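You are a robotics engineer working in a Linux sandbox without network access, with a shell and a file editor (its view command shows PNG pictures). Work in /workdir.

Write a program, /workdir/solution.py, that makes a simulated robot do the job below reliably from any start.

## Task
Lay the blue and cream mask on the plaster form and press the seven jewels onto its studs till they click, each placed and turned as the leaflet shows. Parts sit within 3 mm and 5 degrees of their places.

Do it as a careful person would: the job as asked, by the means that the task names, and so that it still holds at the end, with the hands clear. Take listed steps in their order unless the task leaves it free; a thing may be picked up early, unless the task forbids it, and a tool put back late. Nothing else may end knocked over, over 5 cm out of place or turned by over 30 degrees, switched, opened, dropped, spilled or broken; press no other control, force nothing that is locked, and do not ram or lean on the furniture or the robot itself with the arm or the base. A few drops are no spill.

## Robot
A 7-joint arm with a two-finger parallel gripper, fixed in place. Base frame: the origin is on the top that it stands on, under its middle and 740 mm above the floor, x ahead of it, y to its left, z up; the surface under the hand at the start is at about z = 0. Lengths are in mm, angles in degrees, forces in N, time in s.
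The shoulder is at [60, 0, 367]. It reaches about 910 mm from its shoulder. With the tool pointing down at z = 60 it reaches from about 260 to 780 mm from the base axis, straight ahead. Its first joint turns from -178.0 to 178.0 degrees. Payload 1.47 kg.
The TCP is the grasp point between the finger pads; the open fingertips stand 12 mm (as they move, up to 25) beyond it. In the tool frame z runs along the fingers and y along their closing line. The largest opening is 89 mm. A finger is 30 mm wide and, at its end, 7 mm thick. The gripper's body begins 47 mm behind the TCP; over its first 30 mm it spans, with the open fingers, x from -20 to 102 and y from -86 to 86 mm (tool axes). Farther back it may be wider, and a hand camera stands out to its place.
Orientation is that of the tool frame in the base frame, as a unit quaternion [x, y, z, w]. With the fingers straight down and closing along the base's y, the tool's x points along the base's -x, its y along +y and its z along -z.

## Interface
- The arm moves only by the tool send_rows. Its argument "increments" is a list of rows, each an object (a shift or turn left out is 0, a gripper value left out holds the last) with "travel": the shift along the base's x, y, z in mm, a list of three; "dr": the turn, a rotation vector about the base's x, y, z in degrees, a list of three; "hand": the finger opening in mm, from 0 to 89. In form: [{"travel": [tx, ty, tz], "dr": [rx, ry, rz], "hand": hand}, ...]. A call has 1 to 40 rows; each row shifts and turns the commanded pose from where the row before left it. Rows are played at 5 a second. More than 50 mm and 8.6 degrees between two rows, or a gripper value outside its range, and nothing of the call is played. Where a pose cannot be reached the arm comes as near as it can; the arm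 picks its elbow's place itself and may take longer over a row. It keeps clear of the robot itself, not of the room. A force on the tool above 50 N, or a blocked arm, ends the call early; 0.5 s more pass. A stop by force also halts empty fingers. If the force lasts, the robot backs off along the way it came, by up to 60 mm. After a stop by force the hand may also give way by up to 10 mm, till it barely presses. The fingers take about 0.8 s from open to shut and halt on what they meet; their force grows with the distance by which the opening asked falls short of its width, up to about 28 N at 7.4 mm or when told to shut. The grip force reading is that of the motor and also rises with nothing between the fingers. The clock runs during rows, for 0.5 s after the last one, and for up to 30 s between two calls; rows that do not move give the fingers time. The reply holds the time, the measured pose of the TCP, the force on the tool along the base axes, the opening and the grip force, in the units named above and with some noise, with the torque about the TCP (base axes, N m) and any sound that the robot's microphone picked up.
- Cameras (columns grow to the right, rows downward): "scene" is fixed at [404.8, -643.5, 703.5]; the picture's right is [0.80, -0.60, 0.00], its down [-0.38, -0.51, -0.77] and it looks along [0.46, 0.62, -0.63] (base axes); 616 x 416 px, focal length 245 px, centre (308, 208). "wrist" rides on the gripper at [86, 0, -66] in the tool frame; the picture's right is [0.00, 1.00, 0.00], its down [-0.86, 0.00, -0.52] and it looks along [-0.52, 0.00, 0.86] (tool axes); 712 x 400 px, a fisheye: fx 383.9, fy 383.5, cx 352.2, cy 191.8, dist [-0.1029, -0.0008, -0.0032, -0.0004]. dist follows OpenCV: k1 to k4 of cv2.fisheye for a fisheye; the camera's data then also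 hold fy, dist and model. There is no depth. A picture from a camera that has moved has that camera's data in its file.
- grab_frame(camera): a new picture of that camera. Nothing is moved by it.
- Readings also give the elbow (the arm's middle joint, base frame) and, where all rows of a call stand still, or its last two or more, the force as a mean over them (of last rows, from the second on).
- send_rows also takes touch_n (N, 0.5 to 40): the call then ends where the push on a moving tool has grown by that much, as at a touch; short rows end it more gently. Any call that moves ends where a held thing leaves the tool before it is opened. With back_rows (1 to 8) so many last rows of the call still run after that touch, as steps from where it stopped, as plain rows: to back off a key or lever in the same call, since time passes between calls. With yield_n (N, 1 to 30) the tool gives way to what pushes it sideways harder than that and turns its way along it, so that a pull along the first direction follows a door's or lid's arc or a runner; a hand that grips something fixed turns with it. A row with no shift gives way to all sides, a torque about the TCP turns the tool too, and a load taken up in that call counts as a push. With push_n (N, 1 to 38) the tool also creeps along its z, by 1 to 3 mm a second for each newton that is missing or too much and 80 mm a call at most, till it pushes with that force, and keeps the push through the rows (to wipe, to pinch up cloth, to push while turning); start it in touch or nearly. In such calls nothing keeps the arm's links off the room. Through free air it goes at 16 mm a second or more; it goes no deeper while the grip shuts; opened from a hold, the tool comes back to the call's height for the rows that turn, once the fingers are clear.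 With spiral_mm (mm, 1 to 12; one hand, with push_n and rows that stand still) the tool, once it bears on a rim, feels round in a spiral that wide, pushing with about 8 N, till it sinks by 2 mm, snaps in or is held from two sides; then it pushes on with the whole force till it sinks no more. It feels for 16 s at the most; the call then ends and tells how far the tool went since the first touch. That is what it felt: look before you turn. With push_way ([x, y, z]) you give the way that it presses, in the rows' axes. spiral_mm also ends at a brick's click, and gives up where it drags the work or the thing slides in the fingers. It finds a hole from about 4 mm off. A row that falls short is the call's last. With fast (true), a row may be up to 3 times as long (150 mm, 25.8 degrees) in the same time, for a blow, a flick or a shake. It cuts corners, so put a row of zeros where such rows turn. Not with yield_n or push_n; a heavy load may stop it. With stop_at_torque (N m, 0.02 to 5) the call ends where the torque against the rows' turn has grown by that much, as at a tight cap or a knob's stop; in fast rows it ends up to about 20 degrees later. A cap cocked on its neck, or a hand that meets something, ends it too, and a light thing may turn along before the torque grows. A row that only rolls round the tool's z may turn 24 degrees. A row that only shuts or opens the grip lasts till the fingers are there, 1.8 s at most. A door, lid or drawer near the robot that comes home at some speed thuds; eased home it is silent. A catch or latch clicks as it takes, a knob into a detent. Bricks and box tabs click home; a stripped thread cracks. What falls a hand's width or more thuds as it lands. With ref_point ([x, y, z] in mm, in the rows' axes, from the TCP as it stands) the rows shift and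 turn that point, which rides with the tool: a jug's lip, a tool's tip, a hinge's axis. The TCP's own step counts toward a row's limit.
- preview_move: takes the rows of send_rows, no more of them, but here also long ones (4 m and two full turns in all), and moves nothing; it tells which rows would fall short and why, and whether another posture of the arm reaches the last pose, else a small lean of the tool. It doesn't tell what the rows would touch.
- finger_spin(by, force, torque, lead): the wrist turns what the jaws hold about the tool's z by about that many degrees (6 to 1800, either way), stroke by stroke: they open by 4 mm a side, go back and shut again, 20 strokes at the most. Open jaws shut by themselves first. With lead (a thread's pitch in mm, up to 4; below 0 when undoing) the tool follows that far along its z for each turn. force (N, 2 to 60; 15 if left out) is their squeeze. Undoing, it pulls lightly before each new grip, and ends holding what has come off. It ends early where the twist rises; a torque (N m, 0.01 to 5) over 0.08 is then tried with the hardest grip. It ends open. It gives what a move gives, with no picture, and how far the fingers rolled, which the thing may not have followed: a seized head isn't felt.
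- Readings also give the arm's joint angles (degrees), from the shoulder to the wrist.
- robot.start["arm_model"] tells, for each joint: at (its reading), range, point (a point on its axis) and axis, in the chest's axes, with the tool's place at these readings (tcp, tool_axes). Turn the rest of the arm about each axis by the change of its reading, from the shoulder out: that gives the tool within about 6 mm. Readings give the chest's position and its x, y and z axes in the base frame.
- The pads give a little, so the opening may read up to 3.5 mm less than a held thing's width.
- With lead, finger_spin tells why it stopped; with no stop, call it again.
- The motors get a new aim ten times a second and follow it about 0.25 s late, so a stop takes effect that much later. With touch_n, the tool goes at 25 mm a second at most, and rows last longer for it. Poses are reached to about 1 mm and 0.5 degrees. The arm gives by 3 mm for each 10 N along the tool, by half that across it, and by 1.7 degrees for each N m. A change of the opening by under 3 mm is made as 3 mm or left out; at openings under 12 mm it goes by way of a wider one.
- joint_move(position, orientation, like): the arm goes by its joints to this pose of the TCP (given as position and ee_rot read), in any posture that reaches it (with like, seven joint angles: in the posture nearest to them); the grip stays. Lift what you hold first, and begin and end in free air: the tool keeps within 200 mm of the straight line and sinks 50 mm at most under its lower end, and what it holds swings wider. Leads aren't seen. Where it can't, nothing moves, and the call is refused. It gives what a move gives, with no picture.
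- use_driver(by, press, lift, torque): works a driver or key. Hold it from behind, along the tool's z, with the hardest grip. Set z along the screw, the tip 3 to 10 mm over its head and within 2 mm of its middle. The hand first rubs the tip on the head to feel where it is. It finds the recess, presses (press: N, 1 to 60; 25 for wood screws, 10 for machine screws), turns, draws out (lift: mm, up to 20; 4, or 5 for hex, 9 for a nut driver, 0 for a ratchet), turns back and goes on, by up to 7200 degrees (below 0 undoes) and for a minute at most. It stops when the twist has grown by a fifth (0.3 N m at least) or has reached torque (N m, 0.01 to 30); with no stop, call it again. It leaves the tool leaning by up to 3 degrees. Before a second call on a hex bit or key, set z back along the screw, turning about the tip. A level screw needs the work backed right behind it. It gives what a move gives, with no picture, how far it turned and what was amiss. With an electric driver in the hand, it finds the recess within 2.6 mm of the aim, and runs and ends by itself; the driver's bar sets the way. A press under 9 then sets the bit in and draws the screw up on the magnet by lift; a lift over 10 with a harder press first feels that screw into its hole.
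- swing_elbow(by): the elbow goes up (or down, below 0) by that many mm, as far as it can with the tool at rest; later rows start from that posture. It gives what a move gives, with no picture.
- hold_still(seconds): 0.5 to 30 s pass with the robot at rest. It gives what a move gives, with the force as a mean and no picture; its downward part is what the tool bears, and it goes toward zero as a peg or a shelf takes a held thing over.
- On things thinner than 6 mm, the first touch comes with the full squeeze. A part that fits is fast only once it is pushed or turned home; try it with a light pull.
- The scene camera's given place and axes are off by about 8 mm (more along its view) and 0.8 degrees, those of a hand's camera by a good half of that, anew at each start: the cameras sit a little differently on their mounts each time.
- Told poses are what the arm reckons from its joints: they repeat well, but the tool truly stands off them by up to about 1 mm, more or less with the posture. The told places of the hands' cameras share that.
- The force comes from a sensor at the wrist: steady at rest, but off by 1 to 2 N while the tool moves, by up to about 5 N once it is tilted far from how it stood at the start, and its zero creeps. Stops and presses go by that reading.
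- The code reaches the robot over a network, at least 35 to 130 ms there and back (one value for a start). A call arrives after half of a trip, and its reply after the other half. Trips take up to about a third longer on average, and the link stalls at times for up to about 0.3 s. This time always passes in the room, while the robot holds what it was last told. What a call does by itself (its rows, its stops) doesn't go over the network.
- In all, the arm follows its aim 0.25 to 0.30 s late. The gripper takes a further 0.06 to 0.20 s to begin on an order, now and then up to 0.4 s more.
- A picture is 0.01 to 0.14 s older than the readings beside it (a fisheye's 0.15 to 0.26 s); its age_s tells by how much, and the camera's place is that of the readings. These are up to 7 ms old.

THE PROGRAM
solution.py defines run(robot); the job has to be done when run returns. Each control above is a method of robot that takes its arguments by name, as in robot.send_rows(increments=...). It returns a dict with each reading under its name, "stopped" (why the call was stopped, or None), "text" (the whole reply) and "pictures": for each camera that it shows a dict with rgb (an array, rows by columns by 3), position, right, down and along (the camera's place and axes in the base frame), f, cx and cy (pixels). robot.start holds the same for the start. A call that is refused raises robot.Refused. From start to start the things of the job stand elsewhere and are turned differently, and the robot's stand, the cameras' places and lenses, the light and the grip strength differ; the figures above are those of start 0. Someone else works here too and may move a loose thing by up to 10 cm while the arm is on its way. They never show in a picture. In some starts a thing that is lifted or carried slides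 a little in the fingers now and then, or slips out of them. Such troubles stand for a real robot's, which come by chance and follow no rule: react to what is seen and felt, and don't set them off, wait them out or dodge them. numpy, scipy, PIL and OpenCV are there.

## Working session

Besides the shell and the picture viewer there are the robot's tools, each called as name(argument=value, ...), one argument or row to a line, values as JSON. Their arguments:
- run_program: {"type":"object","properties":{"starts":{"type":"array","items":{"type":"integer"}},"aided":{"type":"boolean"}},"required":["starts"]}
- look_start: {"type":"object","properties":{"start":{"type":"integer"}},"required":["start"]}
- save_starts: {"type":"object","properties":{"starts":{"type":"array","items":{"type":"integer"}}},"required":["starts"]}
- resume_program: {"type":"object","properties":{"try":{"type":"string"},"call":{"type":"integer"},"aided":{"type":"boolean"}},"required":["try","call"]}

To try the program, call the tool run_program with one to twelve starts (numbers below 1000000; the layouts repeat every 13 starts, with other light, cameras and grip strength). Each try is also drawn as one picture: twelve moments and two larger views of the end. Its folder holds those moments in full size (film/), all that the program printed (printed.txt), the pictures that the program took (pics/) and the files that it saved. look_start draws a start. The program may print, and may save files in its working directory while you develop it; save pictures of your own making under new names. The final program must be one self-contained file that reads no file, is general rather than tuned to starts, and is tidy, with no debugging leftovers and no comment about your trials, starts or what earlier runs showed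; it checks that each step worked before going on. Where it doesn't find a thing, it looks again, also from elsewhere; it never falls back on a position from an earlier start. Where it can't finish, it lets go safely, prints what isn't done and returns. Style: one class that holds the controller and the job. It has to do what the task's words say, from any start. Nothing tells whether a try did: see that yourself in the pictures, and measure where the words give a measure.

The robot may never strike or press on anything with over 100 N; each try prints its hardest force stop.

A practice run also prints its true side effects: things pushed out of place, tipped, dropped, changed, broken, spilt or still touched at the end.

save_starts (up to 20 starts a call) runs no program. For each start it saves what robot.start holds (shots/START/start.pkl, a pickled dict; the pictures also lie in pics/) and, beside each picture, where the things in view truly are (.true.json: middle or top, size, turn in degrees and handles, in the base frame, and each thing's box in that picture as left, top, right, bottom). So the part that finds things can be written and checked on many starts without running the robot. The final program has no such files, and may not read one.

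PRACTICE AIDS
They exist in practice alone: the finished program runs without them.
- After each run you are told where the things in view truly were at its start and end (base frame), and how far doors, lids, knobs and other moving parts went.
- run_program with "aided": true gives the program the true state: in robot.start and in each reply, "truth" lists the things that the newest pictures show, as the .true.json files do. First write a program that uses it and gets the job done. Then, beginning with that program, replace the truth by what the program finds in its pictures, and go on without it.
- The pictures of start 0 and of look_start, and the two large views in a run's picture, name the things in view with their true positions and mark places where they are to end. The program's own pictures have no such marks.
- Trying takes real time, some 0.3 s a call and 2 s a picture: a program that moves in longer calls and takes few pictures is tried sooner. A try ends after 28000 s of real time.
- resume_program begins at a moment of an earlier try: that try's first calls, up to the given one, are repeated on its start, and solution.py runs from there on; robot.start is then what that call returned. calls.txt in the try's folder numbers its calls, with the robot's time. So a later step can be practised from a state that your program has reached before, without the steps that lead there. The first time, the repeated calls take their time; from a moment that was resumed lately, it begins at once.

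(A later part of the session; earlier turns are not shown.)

```bash
cd /workdir; cat src/p4*.py
```

```text
    # ------------------------------------------------------------------ finding the big things

    def overlook(self, target):
        """A picture of a spot from higher than anything on the table, and from near the robot."""
        outward = (target - SHOULDER) * [1, 1, 0]
        span = np.linalg.norm(outward)
        back = span - np.clip(span, 330, 450)
        rotation = hand_turn(azimuth(outward), -31.15 - np.degrees(np.arctan2(back, OVERLOOK)))
        eye = SHOULDER + unit(outward) * (span - back) + OVERLOOK * Z
        self.travel(frame(rotation, eye - rotation @ LENS))
        return self.snap()

    def place_board(self, views):
        """Fit the board, the least red of all large surfaces; false if none is in the pictures."""
        logs = [np.log(cv2.blur(view.rgb, (5, 5)) + 4) for view in views]
        lit = [(view.seen > 0) & (log[..., 1] > np.median(log[..., 1]) - 0.7) for view, log in zip(views, logs)]
        tints = [log[..., [0, 2]] - log[..., 1:2] for log in logs]
        pool = np.vstack([tint[where] for tint, where in zip(tints, lit)])
        own = np.median(pool[pool[:, 0] < np.percentile(pool[:, 0], 5)], 0)
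        images = [np.clip((0.1 - np.linalg.norm(tint - own, axis=-1)) / 0.03, -1, 1) * where
                  for tint, where in zip(tints, lit)]
        floor = floor_grid(frame(origin=SHOULDER), (1100, 1100), 8)
        layers = [self.from_above(views, images, floor + BOARD_TOP * Z)]

        def stencil(x, y):
            outside = np.maximum(np.abs(x) - BOARD_HALF[0], np.abs(y) - BOARD_HALF[1])
            return [np.clip(-outside / 4, -1, 1) * (outside < 50)]

        pose, score = best_spot(layers, floor, stencil, 490, np.arange(0, 180, 3))
        if score < 15000:
            return False
        pose, _ = best_spot(layers, floor, stencil, 490, azimuth(pose[:3, 0]) + np.arange(-2, 2.1, 0.5))
        self.board = pose @ frame(turn(Z, 180 * (pose[:3, 1] @ pose[:3, 3] < 0)))
        inside = place(self.board, lattice(np.arange(-380, 381, 10), np.arange(-110, 111, 10), (BOARD_TOP,)))
        colours = []
        for view, image in zip(views, images):
            pixels = self.project(view, inside)
            colours.append(sample(view.rgb, pixels)[sample(image, pixels) > 0.5])
        self.white = np.median(np.vstack(colours), 0)
        return True

    def find_board(self):
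        """Find the board and take pictures that cover it."""
        views, facing = [self.view_of(self.robot.start["pictures"]["wrist"])], azimuth(self.tool[:3, 3] - SHOULDER)
        for swing in (0, 60, -60, 120, -120, 180):
            if self.place_board(views):
                break
            views.append(self.overlook(SHOULDER + turn(Z, facing + swing) @ (500 * X)))
        for _ in range(3):
            if self.board is None:
                raise Unfinished("the board was not found")
            before = self.board
            self.overview = self.cover_board()
            self.place_board(views + self.overview)
            if gap_between(before, self.board)[0] < 120:
                break
        self.measure_board(self.overview, (12, 6, 3))

    def measure_board(self, views, reaches):
        self.board = levelled(self.fit(views, self.board, board_edges, reaches, 30 * LEVEL, "board")[0], 0)

    def cover_board(self):
        spots = place(self.board, np.outer((-290, 0, 290), X))
        if np.linalg.norm(spots[0] - self.tool[:3, 3]) > np.linalg.norm(spots[-1] - self.tool[:3, 3]):
            spots = spots[::-1]
        return [self.overlook(spot) for spot in spots]

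    def place_leaflet(self, views):
        """Find the lower edge of the leaflet that stands behind the board."""
        floor = floor_grid(self.board @ frame(origin=(0, 205, 0)), (600, 72), 3)
        layer = (self.layer(views, "pale", floor) - self.layer(views, "wood", floor)) / 2

        def stencil(x, y):
            return [np.where((np.abs(x) < LEAFLET_HALF) & (y > 0), 1, -1) * (np.abs(y) < 24) * (np.abs(x) < 250)]

        pose, score = best_spot([layer], floor, stencil, 255, azimuth(self.board[:3, 0]) + np.arange(-12, 12.1, 1))
        self.leaflet = SimpleNamespace(pose=pose, half=LEAFLET_HALF + 5)
        if score < 9000:
            self.leaflet = SimpleNamespace(pose=self.board @ frame(origin=(0, 155, 0)), half=400)

    def work_floor(self, height, cell, centre=None, half=(540, 300)):
        """A level grid over the work, and which of its points are not on the leaflet."""
        floor = floor_grid(self.board if centre is None else centre, half, cell) + height * Z
        x, y, _ = np.moveaxis(place(inverse(self.leaflet.pose), floor), -1, 0)
        return floor, (y < -0.4 * height) | (np.abs(x) > self.leaflet.half + 10 + y)

    def spot_form(self, views):
        floor, free = self.work_floor(BOARD_TOP + 25, 4)

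        def stencil(x, y):
            outside = np.maximum(np.abs(x) - FORM_HALF[0], np.abs(y) - FORM_HALF[1])
            return [np.where(outside < 0, 1, -1) * (outside < 20)]

        layer = np.where(free, self.layer(views, "pale", floor), -1)
        pose, score = best_spot([layer], floor, stencil, 140, np.arange(0, 180, 4))
        return shifted(pose, -25 * Z) if score > 14000 else None

    def brow_side(self, views, pose):
        """The form's pose turned so that its eyes, which sit below its middle, show their walls."""
        angles = np.radians(np.arange(0, 360, 10))
        ring = np.c_[19 * np.cos(angles), 8 * np.sin(angles) * np.abs(np.sin(angles)) ** 0.6]
        x, y = (FORM_EYE + ring @ turn(Z, EYE_SLANT)[:2, :2].T).T
        ring = np.c_[x, y, FORM_TOP + arch(x) + 4]
        both, shade = [pose, pose @ frame(turn(Z, 180))], np.zeros(2)
        for view in views:
            rough = ndimage.gaussian_gradient_magnitude(np.log(view.rgb.mean(-1) + 5), 1.8)
            shade += [sample(rough, self.project(view, place(way, np.vstack([ring, ring * [-1, 1, 1]])))).mean() for way in both]
        return both[np.argmax(shade)]

    def measure_form(self, views, pose):
        """Fit the form; the first time, the camera's seat on the hand is fitted with it."""
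        mount, calibrate = self.mount, not self.calibrated
        pose, _ = self.fit(views[:1], pose, form_edges, (30, 15), LEVEL, "pale")
        pose, _ = self.fit(views, pose, form_edges, (30, 14, 6), LOOSE, "pale", calibrate)
        pose, agreement = self.fit(views, pose, form_edges, (4, 2, 2), LOOSE, None, calibrate)
        if agreement < 0.55:
            self.mount = mount
            return False
        self.form, self.calibrated = self.brow_side(views, pose), True
        return True

    def spot_mask(self, views):
        """Roughly where the mask lies."""
        floor, free = self.work_floor(BOARD_TOP + 27, 3)
        layers = [(self.layer(views, name, floor) + np.abs(self.layer(views, name, floor))) / 2 * free for name in ("blue", "pale")]

        def stencil(x, y):
            brow, band, chin = (mask_line(index, x) for index in range(3))
            blue, cream = (y < brow) & (y > band), (y < band) & (y > chin)
            near = (np.abs(x) < 105) & (np.abs(y) < 55)
            return [np.where(blue & (np.abs(x) < 92), 1, -0.5 * near), 0.2 * (cream - 1.0 * blue) * (np.abs(x) < 92)]

        pose, score = best_spot(layers, floor, stencil, 120, np.arange(0, 360, 5))
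        return shifted(pose, -27 * Z) if score > 600 else None

    def mask_guesses(self, views, near):
        """Rough poses, the likeliest first, of a mask that lies anyhow near a point."""
        points = lattice(*[np.arange(-180, 181, 6)] * 2, np.arange(10, 130, 6)) + near * [1, 1, 0]
        votes = place(inverse(self.leaflet.pose), points)[:, 1] < 0.3 * points[:, 2] - 5
        for view in views:
            votes = votes * sample(cv2.GaussianBlur(self.colour(view, "blue"), (0, 0), 4), self.project(view, points))
        votes *= votes > 0.2 * votes.max()
        if not votes.any():
            return
        coarse, fine = mask_skin(6.0), mask_skin(3.0)
        band = coarse[0][coarse[2] == 1].mean(0)
        yaw, lean, tilt = lattice(np.arange(0, 360, 15), np.arange(0, 360, 30), np.arange(5, 90, 18)).T
        rotations = turn(Z, lean) @ turn(X, tilt) @ turn(Z, yaw - lean)
        poses = frame(rotations, votes @ points / votes.sum() - rotations @ band)
        areas, fits = self.likeness(views, "blue", poses, coarse)[0], []
        for sector in np.array_split(np.arange(len(poses)), 8):
            pose = poses[sector[np.argmax(areas[sector])]]
            for skin, probe in ((coarse, 4.0), (fine, 1.5)):
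                step, cost = least_cost(lambda steps: -self.likeness(views, "blue", nudged(pose, steps, band), skin)[0],
                                        np.array([1, 1, 1, 1.5, 1.5, 1]), probe)
                pose = nudged(pose, step, band)
            fits.append((cost, pose))
        yield from (pose for _, pose in sorted(fits, key=lambda fit: fit[0])[:3])

    def measure_mask(self, views, pose, firm=LOOSE, squeeze=1.0):
        """The mask's pose fitted to the pictures from a guess within a few mm, or None."""
        def edges(eye):
            points, onward, contrast = mask_edges(eye)
            sights = points[:, None] + unit(eye - points)[:, None] * np.arange(0, 40, 3)[:, None]
            bare = np.ones(len(points), bool)
            for boss, kind in self.set.items():
                bare &= jewel_distance(sights - BOSSES[boss], kind).min(1) > 1.5
            return (points + (squeeze - 1) * (points[:, 1:2] - CHEEK[1]) * Y)[bare], onward[bare], contrast[bare]

        fits = []
        for reaches in ((5,), (20, 12, 8, 5)):
            start = self.fit(views, pose, edges, reaches, np.maximum(firm, 2 * LEVEL))[0]
            fits.append(self.fit(views, start, edges, (3, 2), firm))
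        pose, agreement = max(fits, key=lambda fit: fit[1])
        self.agreement = agreement
        return pose if agreement > 0.45 else None

    def survey(self):
        """Find the board and the leaflet, and roughly everything that lies there."""
        self.open_wide()
        self.find_board()
        self.place_leaflet(self.overview)
        self.form, self.mask = self.spot_form(self.overview), self.spot_mask(self.overview)
        self.loose = self.spot_jewels(self.overview)
        self.find_form()
        self.measure_board(self.overview, (6, 3, 2))

    def look_round(self, attempt):
        """New pictures of the whole board, from other places at each attempt."""
        if attempt == 0:
            self.overview = self.cover_board()
        else:
            spots = lattice((-1, 1), np.linspace(-1, 1, 3 + attempt), (0,))
            spots = np.c_[spots[:, 1] * spots[:, 0] * 360, spots[:, 0] * (50 + 40 * attempt), spots[:, 2]]
            views = [self.look(spot, 330, 0) for spot in place(self.board, spots)]
            self.overview = [view for view in views if view is not None] or self.overview
        return self.overview

    def find_form(self):
        for attempt in range(4):
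            if self.form is not None:
                views = self.views_of(place(self.form, 30 * Z), 230, 60, 4)
                if len(views) > 1 and self.measure_form(views, self.form):
                    return
            self.form = self.spot_form(self.look_round(attempt))
        raise Unfinished("the plaster form was not found")

    def find_mask(self):
        """Measure the mask from close by; look for it anew if it is not where it was."""
        self.open_wide()
        searches = 0
        for _ in range(8):
            guess = self.mask
            if guess is not None:
                views = self.views_of(place(guess, 25 * Z), 200, 60, 3)
                starts = chain([guess], self.mask_guesses(views, guess[:3, 3])) if views else ()
                self.mask = first(self.measure_mask(views, start) for start in starts)
                if self.mask is not None and gap_between(self.mask, guess)[0] < 40:
                    return views
            if self.mask is None and searches < 4:
                self.mask, searches = self.spot_mask(self.look_round(searches)), searches + 1
        raise Unfinished("the mask was not found")
```

```bash
cd /workdir; cat src/p5*.py src/p6*.py
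```

```text
    # ------------------------------------------------------------------ finding the jewels

    def evidence(self, view, kind):
        """For and against each pixel being that jewel's cup and stone, or the mask's cream, blue and gold."""
        if (kind, "evidence") not in view.colours:
            main, gold = self.colour(view, kind), self.colour(view, "gold")
            if kind == "blue":
                votes = [0.3 * self.colour(view, "pale") - main - self.colour(view, "board"), 2 * main + gold - 1,
                         cv2.GaussianBlur(2 * gold, (0, 0), 3)]
            else:
                other = sum(self.colour(view, name) for name in TINTS if name not in (kind, "gold", "orange", "pale"))
                other[ndimage.binary_fill_holes(main > 0.5) & (main < 0.5)] = 0
                votes = [gold + 0.4 * self.colour(view, "orange") - other, main + 0.3 * gold * (kind == "orange") - other]
            view.colours[kind, "evidence"] = np.dstack(votes) * view.seen[..., None]
        return view.colours[kind, "evidence"]

    def likeness(self, views, kind, poses, skin):
        """The area, in square mm a view, that speaks for the thing at each pose; and all its area."""
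        middles, areas, paint = skin
        points, areas, total, whole = place(poses, middles), areas @ np.swapaxes(poses[:, :3, :3], 1, 2), 0, 0
        for view in views:
            sight = self.eye(view) - points
            span = np.linalg.norm(sight, axis=-1)
            facing = np.maximum((areas * sight).sum(-1), 0) * span.mean() ** 2 / span ** 3
            votes = sample(self.evidence(view, kind), self.project(view, points))[:, np.arange(len(paint)), paint]
            total, whole = total + (facing * votes).sum(1), whole + facing.sum(1)
        return total / len(views), whole / len(views)

    def fit_jewel(self, views, kind, pose, firm=LOOSE, level=None, spacing=0.8):
        """The jewel's best pose near a guess, the area that speaks for it and that area's share."""
        skin, corners = jewel_skin(kind, spacing), jewel_corners(kind)

        def costs_of(steps):
            poses = nudged(pose, steps, JEWEL_MIDDLE)
            costs = 30 * np.sum((steps * firm) ** 2, 1) - self.likeness(views, kind, poses, skin)[0]
            return costs if level is None else costs + 4 * (place(poses, corners)[..., 2].min(1) - level) ** 2

        step, cost = least_cost(costs_of, 1 / np.hypot(np.repeat([1, 1 / 6], 3), firm), 0.3 * spacing)
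        pose = nudged(pose, step, JEWEL_MIDDLE)
        area, whole = self.likeness(views, kind, pose[None], skin)
        return SimpleNamespace(kind=kind, pose=pose, level=level, score=-cost, share=area[0] / whole[0], doubt=1.0)

    def trace_rim(self, view, kind, pose):
        """An upright jewel's pose refined by its gold rim, if the view looks down on it."""
        if unit(place(inverse(pose), self.eye(view)))[2] < 0.9:
            return pose
        yellow = cv2.GaussianBlur(view.rgb[..., :2].min(-1) - view.rgb[..., 2], (0, 0), 0.6)
        rim = finer(outline(kind), 0.5)

        def moved(step):
            return pose @ frame(turn(Z, 4 * step[2]), [*step[:2], 0])

        def cost(step):
            rings = rim + outward(rim) * (np.array([-1, 0, 1]) + step[3] - RIM_INSET)[:, None, None]
            pixels = self.project(view, place(moved(step), rings @ [X, Y] + RIM_HEIGHT * Z))
            return ndimage.map_coordinates(yellow, pixels.T[::-1], order=1).mean(0) @ [0.3, -1, 0.7]

        start = np.vstack([np.zeros(4), 0.4 * np.eye(4)])
        step = minimize(cost, start[0], method="Nelder-Mead", options={"initial_simplex": start, "xatol": 0.01, "fatol": 0.01}).x
        return moved(step) if np.abs(step).max() < 2 else pose

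    def blocks(self):
        """The form and the mask as arched blocks: their poses, their half sizes and their heights."""
        if self.laid:
            return [(self.form, FORM_HALF, FORM_TOP + JEWEL_HEIGHT + 6)]
        blocks = (self.form, FORM_HALF, FORM_TOP), (self.mask, np.add(MASK_HALF, 3), MASK_TOP + 6)
        return [block for block in blocks if block[0] is not None]

    def in_sight(self, view, points):
        """Which points on the floor are hidden neither by the form nor by the mask."""
        clear = True
        for pose, half, top in self.blocks():
            eye, local = place(inverse(pose), self.eye(view))[:2], place(inverse(pose), points)[..., :2]
            shade = sample(self.covered(view, [place(pose, arched_block(half, top))]), self.project(view, points))
            clear &= (shade == 0) | ((local * np.sign(eye) > half) & (np.abs(eye) > half)).any(-1)
        return clear

    def jewel_tint(self, view):
        """How much each pixel shows a loose jewel: with the glints on its stone, without the mask's trim."""
        gold, stones = self.colour(view, "gold"), sum(self.colour(view, kind) for kind in SAME_AFTER)
        tint = np.maximum(gold + stones, ndimage.binary_fill_holes(gold + stones > 0.5) * self.colour(view, "pale"))
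        if not self.laid:
            return tint
        collar = (BOSS_RADIUS + 1) * turn(Z, np.arange(0, 360, 30)) @ X
        bosses = self.covered(view, [place(self.mask, boss + np.vstack([collar, collar - 3 * Z])) for boss in BOSSES])
        jewels = self.covered(view, [place(self.mask, BOSSES[boss] + 1.1 * jewel_corners(kind)) for boss, kind in self.set.items()])
        size = 1 + 2 * int(3 * view.focus[0] / np.linalg.norm(self.eye(view) - place(self.mask, BOSSES[0])))
        stray = cv2.morphologyEx((stones + gold * (1 - bosses)) * (1 - jewels), cv2.MORPH_OPEN,
                                 cv2.getStructuringElement(cv2.MORPH_ELLIPSE, (size, size)))
        return np.where(self.covered(view, [place(self.form, arched_block(FORM_HALF, FORM_TOP + 20))]), stray, tint)

    def spots_on(self, views, surface, shown):
        """Small patches of jewel colour on a grid of 2 mm, of which each view shows a part."""
        tint = self.from_above(views, [self.jewel_tint(view) for view in views], surface, shown)
        stones = {kind: cv2.blur(self.from_above(views, [self.colour(view, kind) for view in views], surface, shown), (7, 7))
                  for kind in SAME_AFTER}
        near, round_it = cv2.GaussianBlur(tint, (0, 0), 2.2), cv2.GaussianBlur(tint, (0, 0), 10)
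        peaks = (near == cv2.dilate(near, np.ones((15, 15)))) & (near > 0.3) & (near > 2.2 * round_it)
        spots = []
        for peak in zip(*np.nonzero(peaks)):
            kind = max(stones, key=lambda name: stones[name][peak])
            spots.append(SimpleNamespace(kind=kind if stones[kind][peak] > 0.25 else None, doubt=ROUGH,
                                         pose=frame(origin=surface[peak] - 4 * Z)))
        return spots

    def spot_jewels(self, views, centre=None, half=(540, 270)):
        """Jewels that are not yet known: on and round the board, or loose on the laid mask."""
        floor, free = self.work_floor(13, 2, centre, half)
        spots = self.spots_on(views, floor, [free & self.in_sight(view, floor) for view in views])
        if self.laid:
            x, y = np.meshgrid(*(np.arange(-reach, reach + 1, 2) for reach in FORM_HALF))
            spots += self.spots_on(views, place(self.form, np.dstack([x, y, FORM_TOP + arch(x) + 11])), repeat(True))
        return [spot for spot in spots if all(np.linalg.norm((spot.pose - other.pose)[:2, 3]) > 16 for other in self.loose)]

    def on_form(self, point):
        return self.laid and np.all(np.abs(place(inverse(self.form), point)[:2]) < FORM_HALF + 1)

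    def jewel_near(self, views, spot, reach):
        """The middle of the jewel that the views show nearest to a spot."""
        steps = np.arange(-reach, reach + 1, 1.5)
        points = lattice(steps, steps, np.arange(-8, 9, 2)) + [*spot[:2], spot[2] if self.on_form(spot) else 11]
        votes = np.exp(-0.5 * np.sum((points - spot)[:, :2] ** 2, 1) / reach ** 2)
        for view in views:
            blur = 6 * view.focus[0] / np.linalg.norm(self.eye(view) - spot)
            votes *= sample(cv2.GaussianBlur(self.jewel_tint(view), (0, 0), blur), self.project(view, points)) + 0.02
        return points[np.argmax(votes)]

    def identify(self, views, middle):
        """The jewel round a point: of which kind it is and how it rests on the board, the table or the mask."""
        guesses, sight = [], np.mean([unit(self.eye(view) - middle) for view in views], 0)
        outside = self.off_board(middle)
        levels = [None] if self.on_form(middle) else [0.0] * int(outside > -10) + [BOARD_TOP] * int(outside < 8)
        for kind, period in SAME_AFTER.items():
            lean, tilt, spin = lattice(np.arange(0, 360, 30), (0, 35, 90, 130, 180), np.arange(0, period or 1, 30)).T
            keep = (tilt % 180 > 0) | (lean == 0)
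            rotations, tilt = (turn(Z, lean) @ turn(X, tilt) @ turn(Z, spin))[keep], tilt[keep]
            poses = frame(rotations, middle - rotations @ JEWEL_MIDDLE)
            lowest = place(poses, jewel_corners(kind))[..., 2].min(1)
            for level in levels:
                resting = poses if level is None else shifted(poses, np.outer(level - lowest, sight / sight[2]))
                areas = self.likeness(views, kind, resting, jewel_skin(kind, 2.5))[0]
                for angle in np.unique(tilt):
                    best = np.argmax(np.where(tilt == angle, areas, -np.inf))
                    guesses.append((areas[best], kind, resting[best], level))
        fits = [self.fit_jewel(views, kind, pose, LOOSE, level, 1.8)
                for _, kind, pose, level in sorted(guesses, key=lambda guess: -guess[0])[:8]]
        best = max(fits, key=lambda fit: fit.score)
        return self.fit_jewel(views, best.kind, best.pose, LOOSE, best.level)

    def study(self, spot):
        """Replace a roughly known jewel by a measured one, or drop it if none is there."""
        middle, jewel = place(spot.pose, JEWEL_MIDDLE), None
        views = self.views_of(middle, 165, 10, 1)
        self.forget(spot)
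        near = self.spot_jewels(views, spot.pose, (70, 70)) if views else []
        if near:
            spot = min(near, key=lambda other: np.linalg.norm(other.pose[:3, 3] - middle))
            middle = place(spot.pose, JEWEL_MIDDLE)
            self.loose.append(spot)
            views = self.views_of(middle, 165, 10, 3, views)
            self.forget(spot)
            if abs(self.off_board(middle)) < 25:
                self.measure_board(views + self.overview, (10, 5, 3))
            jewel = self.identify(views, self.jewel_near(views, middle, 12))
        if jewel is not None and jewel.share > 0.27:
            if stands(jewel):
                pose = self.fit_jewel(views, jewel.kind, levelled(jewel.pose, jewel.level), 10 * LEVEL).pose
                jewel.pose = self.trace_rim(views[0], jewel.kind, pose)
            self.loose.append(jewel)

    def forget(self, jewel):
        self.loose = [other for other in self.loose if other is not jewel]

    def study_all(self):
        while any(jewel.doubt == ROUGH for jewel in self.loose):
            self.study(min((jewel for jewel in self.loose if jewel.doubt == ROUGH),
                           key=lambda jewel: np.linalg.norm(jewel.pose[:3, 3] - self.tool[:3, 3])))

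    def find_jewel(self, kind):
        """A stray jewel on the mask, else a loose one of that kind, else one whose stone is hidden."""
        for attempt in range(4):
            self.study_all()
            found = ([jewel for jewel in self.loose if jewel.level is None]
                     or [jewel for jewel in self.loose if jewel.kind == kind]
                     or [jewel for jewel in self.loose if tilt_of(jewel.pose) > 110])
            if found:
                return min(found, key=lambda jewel: tilt_of(jewel.pose))
            if attempt < 3:
                self.loose += self.spot_jewels(self.look_round(attempt))
        raise Unfinished(f"no {kind} jewel was found")

    # ------------------------------------------------------------------ taking and leaving

    def back_off(self, way=HOVER):
        """Draw the hand back along its fingers."""
        self.glide(self.tool @ frame(origin=-way * Z), 10.0)

    def hover(self, grasp, opening):
        """Stand off a grasp with the fingers at that opening; false if that place was not reached."""
        if opening < self.opening - 2:
            self.grip(opening)
        if self.travel(grasp @ frame(origin=-HOVER * Z), HOVER * grasp[:3, 2], 90) is None:
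            return False
        if opening > self.opening + 2:
            self.grip(opening)
        return True

    def holds(self, hold):
        return hold.least < self.opening < hold.most

    def bring(self, hold, goals, drop):
        """Carry what is held to that far above one of the goals; gives the goal, or None if it is not there."""
        over = self.travel(shifted(goals, drop * Z), -drop * Z) if self.holds(hold) else None
        return shifted(over, -drop * Z) if over is not None and self.holds(hold) else None

    def take(self, grasp, hold):
        """Go in to a grasp and shut; true if a thing of the right width is held."""
        self.glide(grasp @ frame(origin=-22 * Z), 10.0)
        if self.glide(grasp, 4.0, touch_n=7):
            self.settle_at(grasp)
        elif gap_between(self.tool, grasp)[0] < 2.5:
            self.back_off(1.0)
        if gap_between(self.tool, grasp)[0] < 3.5:
            self.grip(hold.shut)
            self.closed = self.opening
            if self.holds(hold):
                return True
            self.grip(hold.wide)
        self.back_off()
        return False

    def release(self, opening):
        self.grip(opening)
        self.load = None
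        self.back_off()

    # ------------------------------------------------------------------ the mask

    def mask_seat(self):
        return self.form @ frame(origin=MASK_SEAT)

    def mask_lies_home(self):
        return np.linalg.norm(place(self.mask, BOSSES) - place(self.mask_seat(), BOSSES), axis=1).max() < 3.2

    def take_mask(self, grasp, hold):
        """Take the mask by a grasp in its own frame; its pose in the tool's frame, or None."""
        if not self.hover(self.mask @ grasp, hold.wide):
            return None
        seen = self.measure_mask([self.snap()], self.mask, 20 * LEVEL)
        if seen is None or gap_between(seen, self.mask)[0] > 6 or not self.take(seen @ grasp, hold):
            return None
        return inverse(self.tool) @ seen

    def mask_within_reach(self, grasps, hold, spare=2.0):
        return self.room_to_reach(grasps, (hold.wide, hold.width), spare, ["mask"]) > 0

    def letting_go_heights(self, cheeks):
        """For each grasp, the least height over the mask's seat where the hand has room; 0 if none."""
        heights = np.arange(1.0, 15.0)
        ends = (self.mask_seat() @ frame(origin=heights[:, None] * Z))[:, None] @ cheeks
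        free = self.mask_within_reach(ends.reshape(-1, 4, 4), CHEEK_HOLD, 1.5).reshape(len(heights), -1)
        return heights[free.argmax(0)] * free.any(0)

    def towing_tracks(self, cheeks):
        """Runs of mask poses, the shortest first, that slide it to where a cheek can be gripped and level it."""
        corners, body, flat = mask_corners(), mask_skin(6.0)[0], levelled(self.mask, self.mask[2, 3])
        tilt = turn_vector(flat[:3, :3] @ self.mask[:3, :3].T)
        for span, bearing in lattice(np.arange(0, 181, 15), np.arange(0, 360, 20)):
            shifts = np.linspace(0, span, 7)[:, None] * (turn(Z, bearing) @ X)
            sliding = shifted(self.mask, shifts)
            sink = self.height_over_floor(place(flat, corners) + shifts[-1])
            track = np.vstack([sliding, nudged(sliding[-1], np.linspace(0.25, 1, 4)[:, None] * np.r_[0, 0, -sink, tilt])])
            points = place(track, np.vstack([corners, body]))
            heights = self.height_over_floor(place(sliding, corners))
            room = self.distance(np.maximum(points, [-np.inf, -np.inf, BOARD_TOP + 5]), ["mask"]).min(1)
            if (room.min() >= min(room[0] - 1, 2) and room[-1] >= 2 and heights.min() > min(heights[0], 0) - 3
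                    and self.mask_within_reach(track[-1] @ cheeks, CHEEK_HOLD, 8.0).any()):
                yield track

    def tow_mask(self, cheeks, skip):
        """Draw the mask clear by one of its studs; false if there is no way."""
        studs = stud_grasps()[self.mask_within_reach(self.mask @ stud_grasps(), STUD_HOLD)]
        for track in self.towing_tracks(cheeks) if len(studs) else ():
            free = [stud for stud in studs if self.mask_within_reach(track @ stud, STUD_HOLD).all()]
            if free:
                way = unit((track[-1] - track[0])[:3, 3])
                free.sort(key=lambda stud: abs(stud[0, 3]) / 100 - abs((self.mask @ stud)[:3, 1] @ way))
                held = self.take_mask(free[skip % len(free)], STUD_HOLD)
                if held is not None:
                    self.play(self.rows_through(track[1:] @ inverse(held), 4.0, 3.0), touch_n=8)
                    self.mask = self.tool @ held
                    self.release(STUD_HOLD.wide)
                return True
        return False

    def carry_mask(self, grasp, height):
        """Take the mask and let it go that high over its seat; put it back if the form has gone."""
        held, form_is_there = self.take_mask(grasp, CHEEK_HOLD), True
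        if held is None:
            return
        lay, self.mask, self.load = self.tool, None, place(held, mask_corners())
        self.glide(shifted(self.tool, 25 * Z), 6.0)
        over = shifted(self.mask_seat(), 26 * Z)
        arrived = self.bring(CHEEK_HOLD, self.mask_seat() @ inverse(held), 26) is not None
        if arrived:
            view = self.snap()
            seen = self.measure_mask([view], self.tool @ held, np.full(6, 0.5), min(self.opening / CHEEK_FREE, 1))
            held = held if seen is None else inverse(self.tool) @ seen
            self.form_agreement = self.fit([view], self.form, form_edges, (8, 4, 2), 20 * LEVEL)[1]
            form_is_there = self.form_agreement > 0.25
        if arrived and form_is_there:
            self.glide(over @ inverse(held), 5.0)
            self.settle_at(over @ inverse(held))
            self.glide(self.mask_seat() @ frame(origin=height * Z) @ inverse(held), 3.0, touch_n=5)
        elif self.bring(CHEEK_HOLD, lay, 25) is not None:
            self.glide(lay, 4.0, touch_n=5)
        self.mask = self.tool @ held if self.holds(CHEEK_HOLD) else levelled(self.tool @ held, BOARD_TOP + MASK_SEAT[2])
        self.release(CHEEK_HOLD.wide)
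        if gap_between(self.mask, self.mask_seat())[0] < 20:
            self.mask = self.mask_seat()
        if not form_is_there:
            self.find_form()

    def move_mask(self, skip):
        """Bring the mask to the form by a cheek; if no cheek can be gripped, tow it clear."""
        cheeks = cheek_grasps()
        heights = self.letting_go_heights(cheeks)
        usable = np.flatnonzero((heights > 0) & self.mask_within_reach(self.mask @ cheeks, CHEEK_HOLD))
        if len(usable):
            self.carry_mask(cheeks[usable[skip % len(usable)]], heights[usable[skip % len(usable)]])
        elif self.set or not self.tow_mask(cheeks[heights > 0], skip):
            raise Unfinished("the mask cannot be reached")

    def follow_form(self, views):
        """Measure the form anew in pictures of the mask that lies on it."""
        fits = [self.fit(views, guess, form_edges, (8, 4, 2, 2), LEVEL)
                for guess in (self.mask @ frame(origin=-MASK_SEAT), self.form)]
        pose, agreement = max(fits, key=lambda fit: fit[1])
        if agreement > 0.5:
            self.form = pose

    def lay_mask(self):
        """See to it that the mask lies home on the form; gives the pictures that show it there."""
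        for attempt in range(10):
            views = self.find_mask()
            if self.mask[2, 3] > BOARD_TOP + 6:
                self.follow_form(views)
            self.laid = self.mask_lies_home()
            if self.laid:
                return views
            self.move_mask(attempt // 2)
        raise Unfinished("the mask does not lie home on the form")
```

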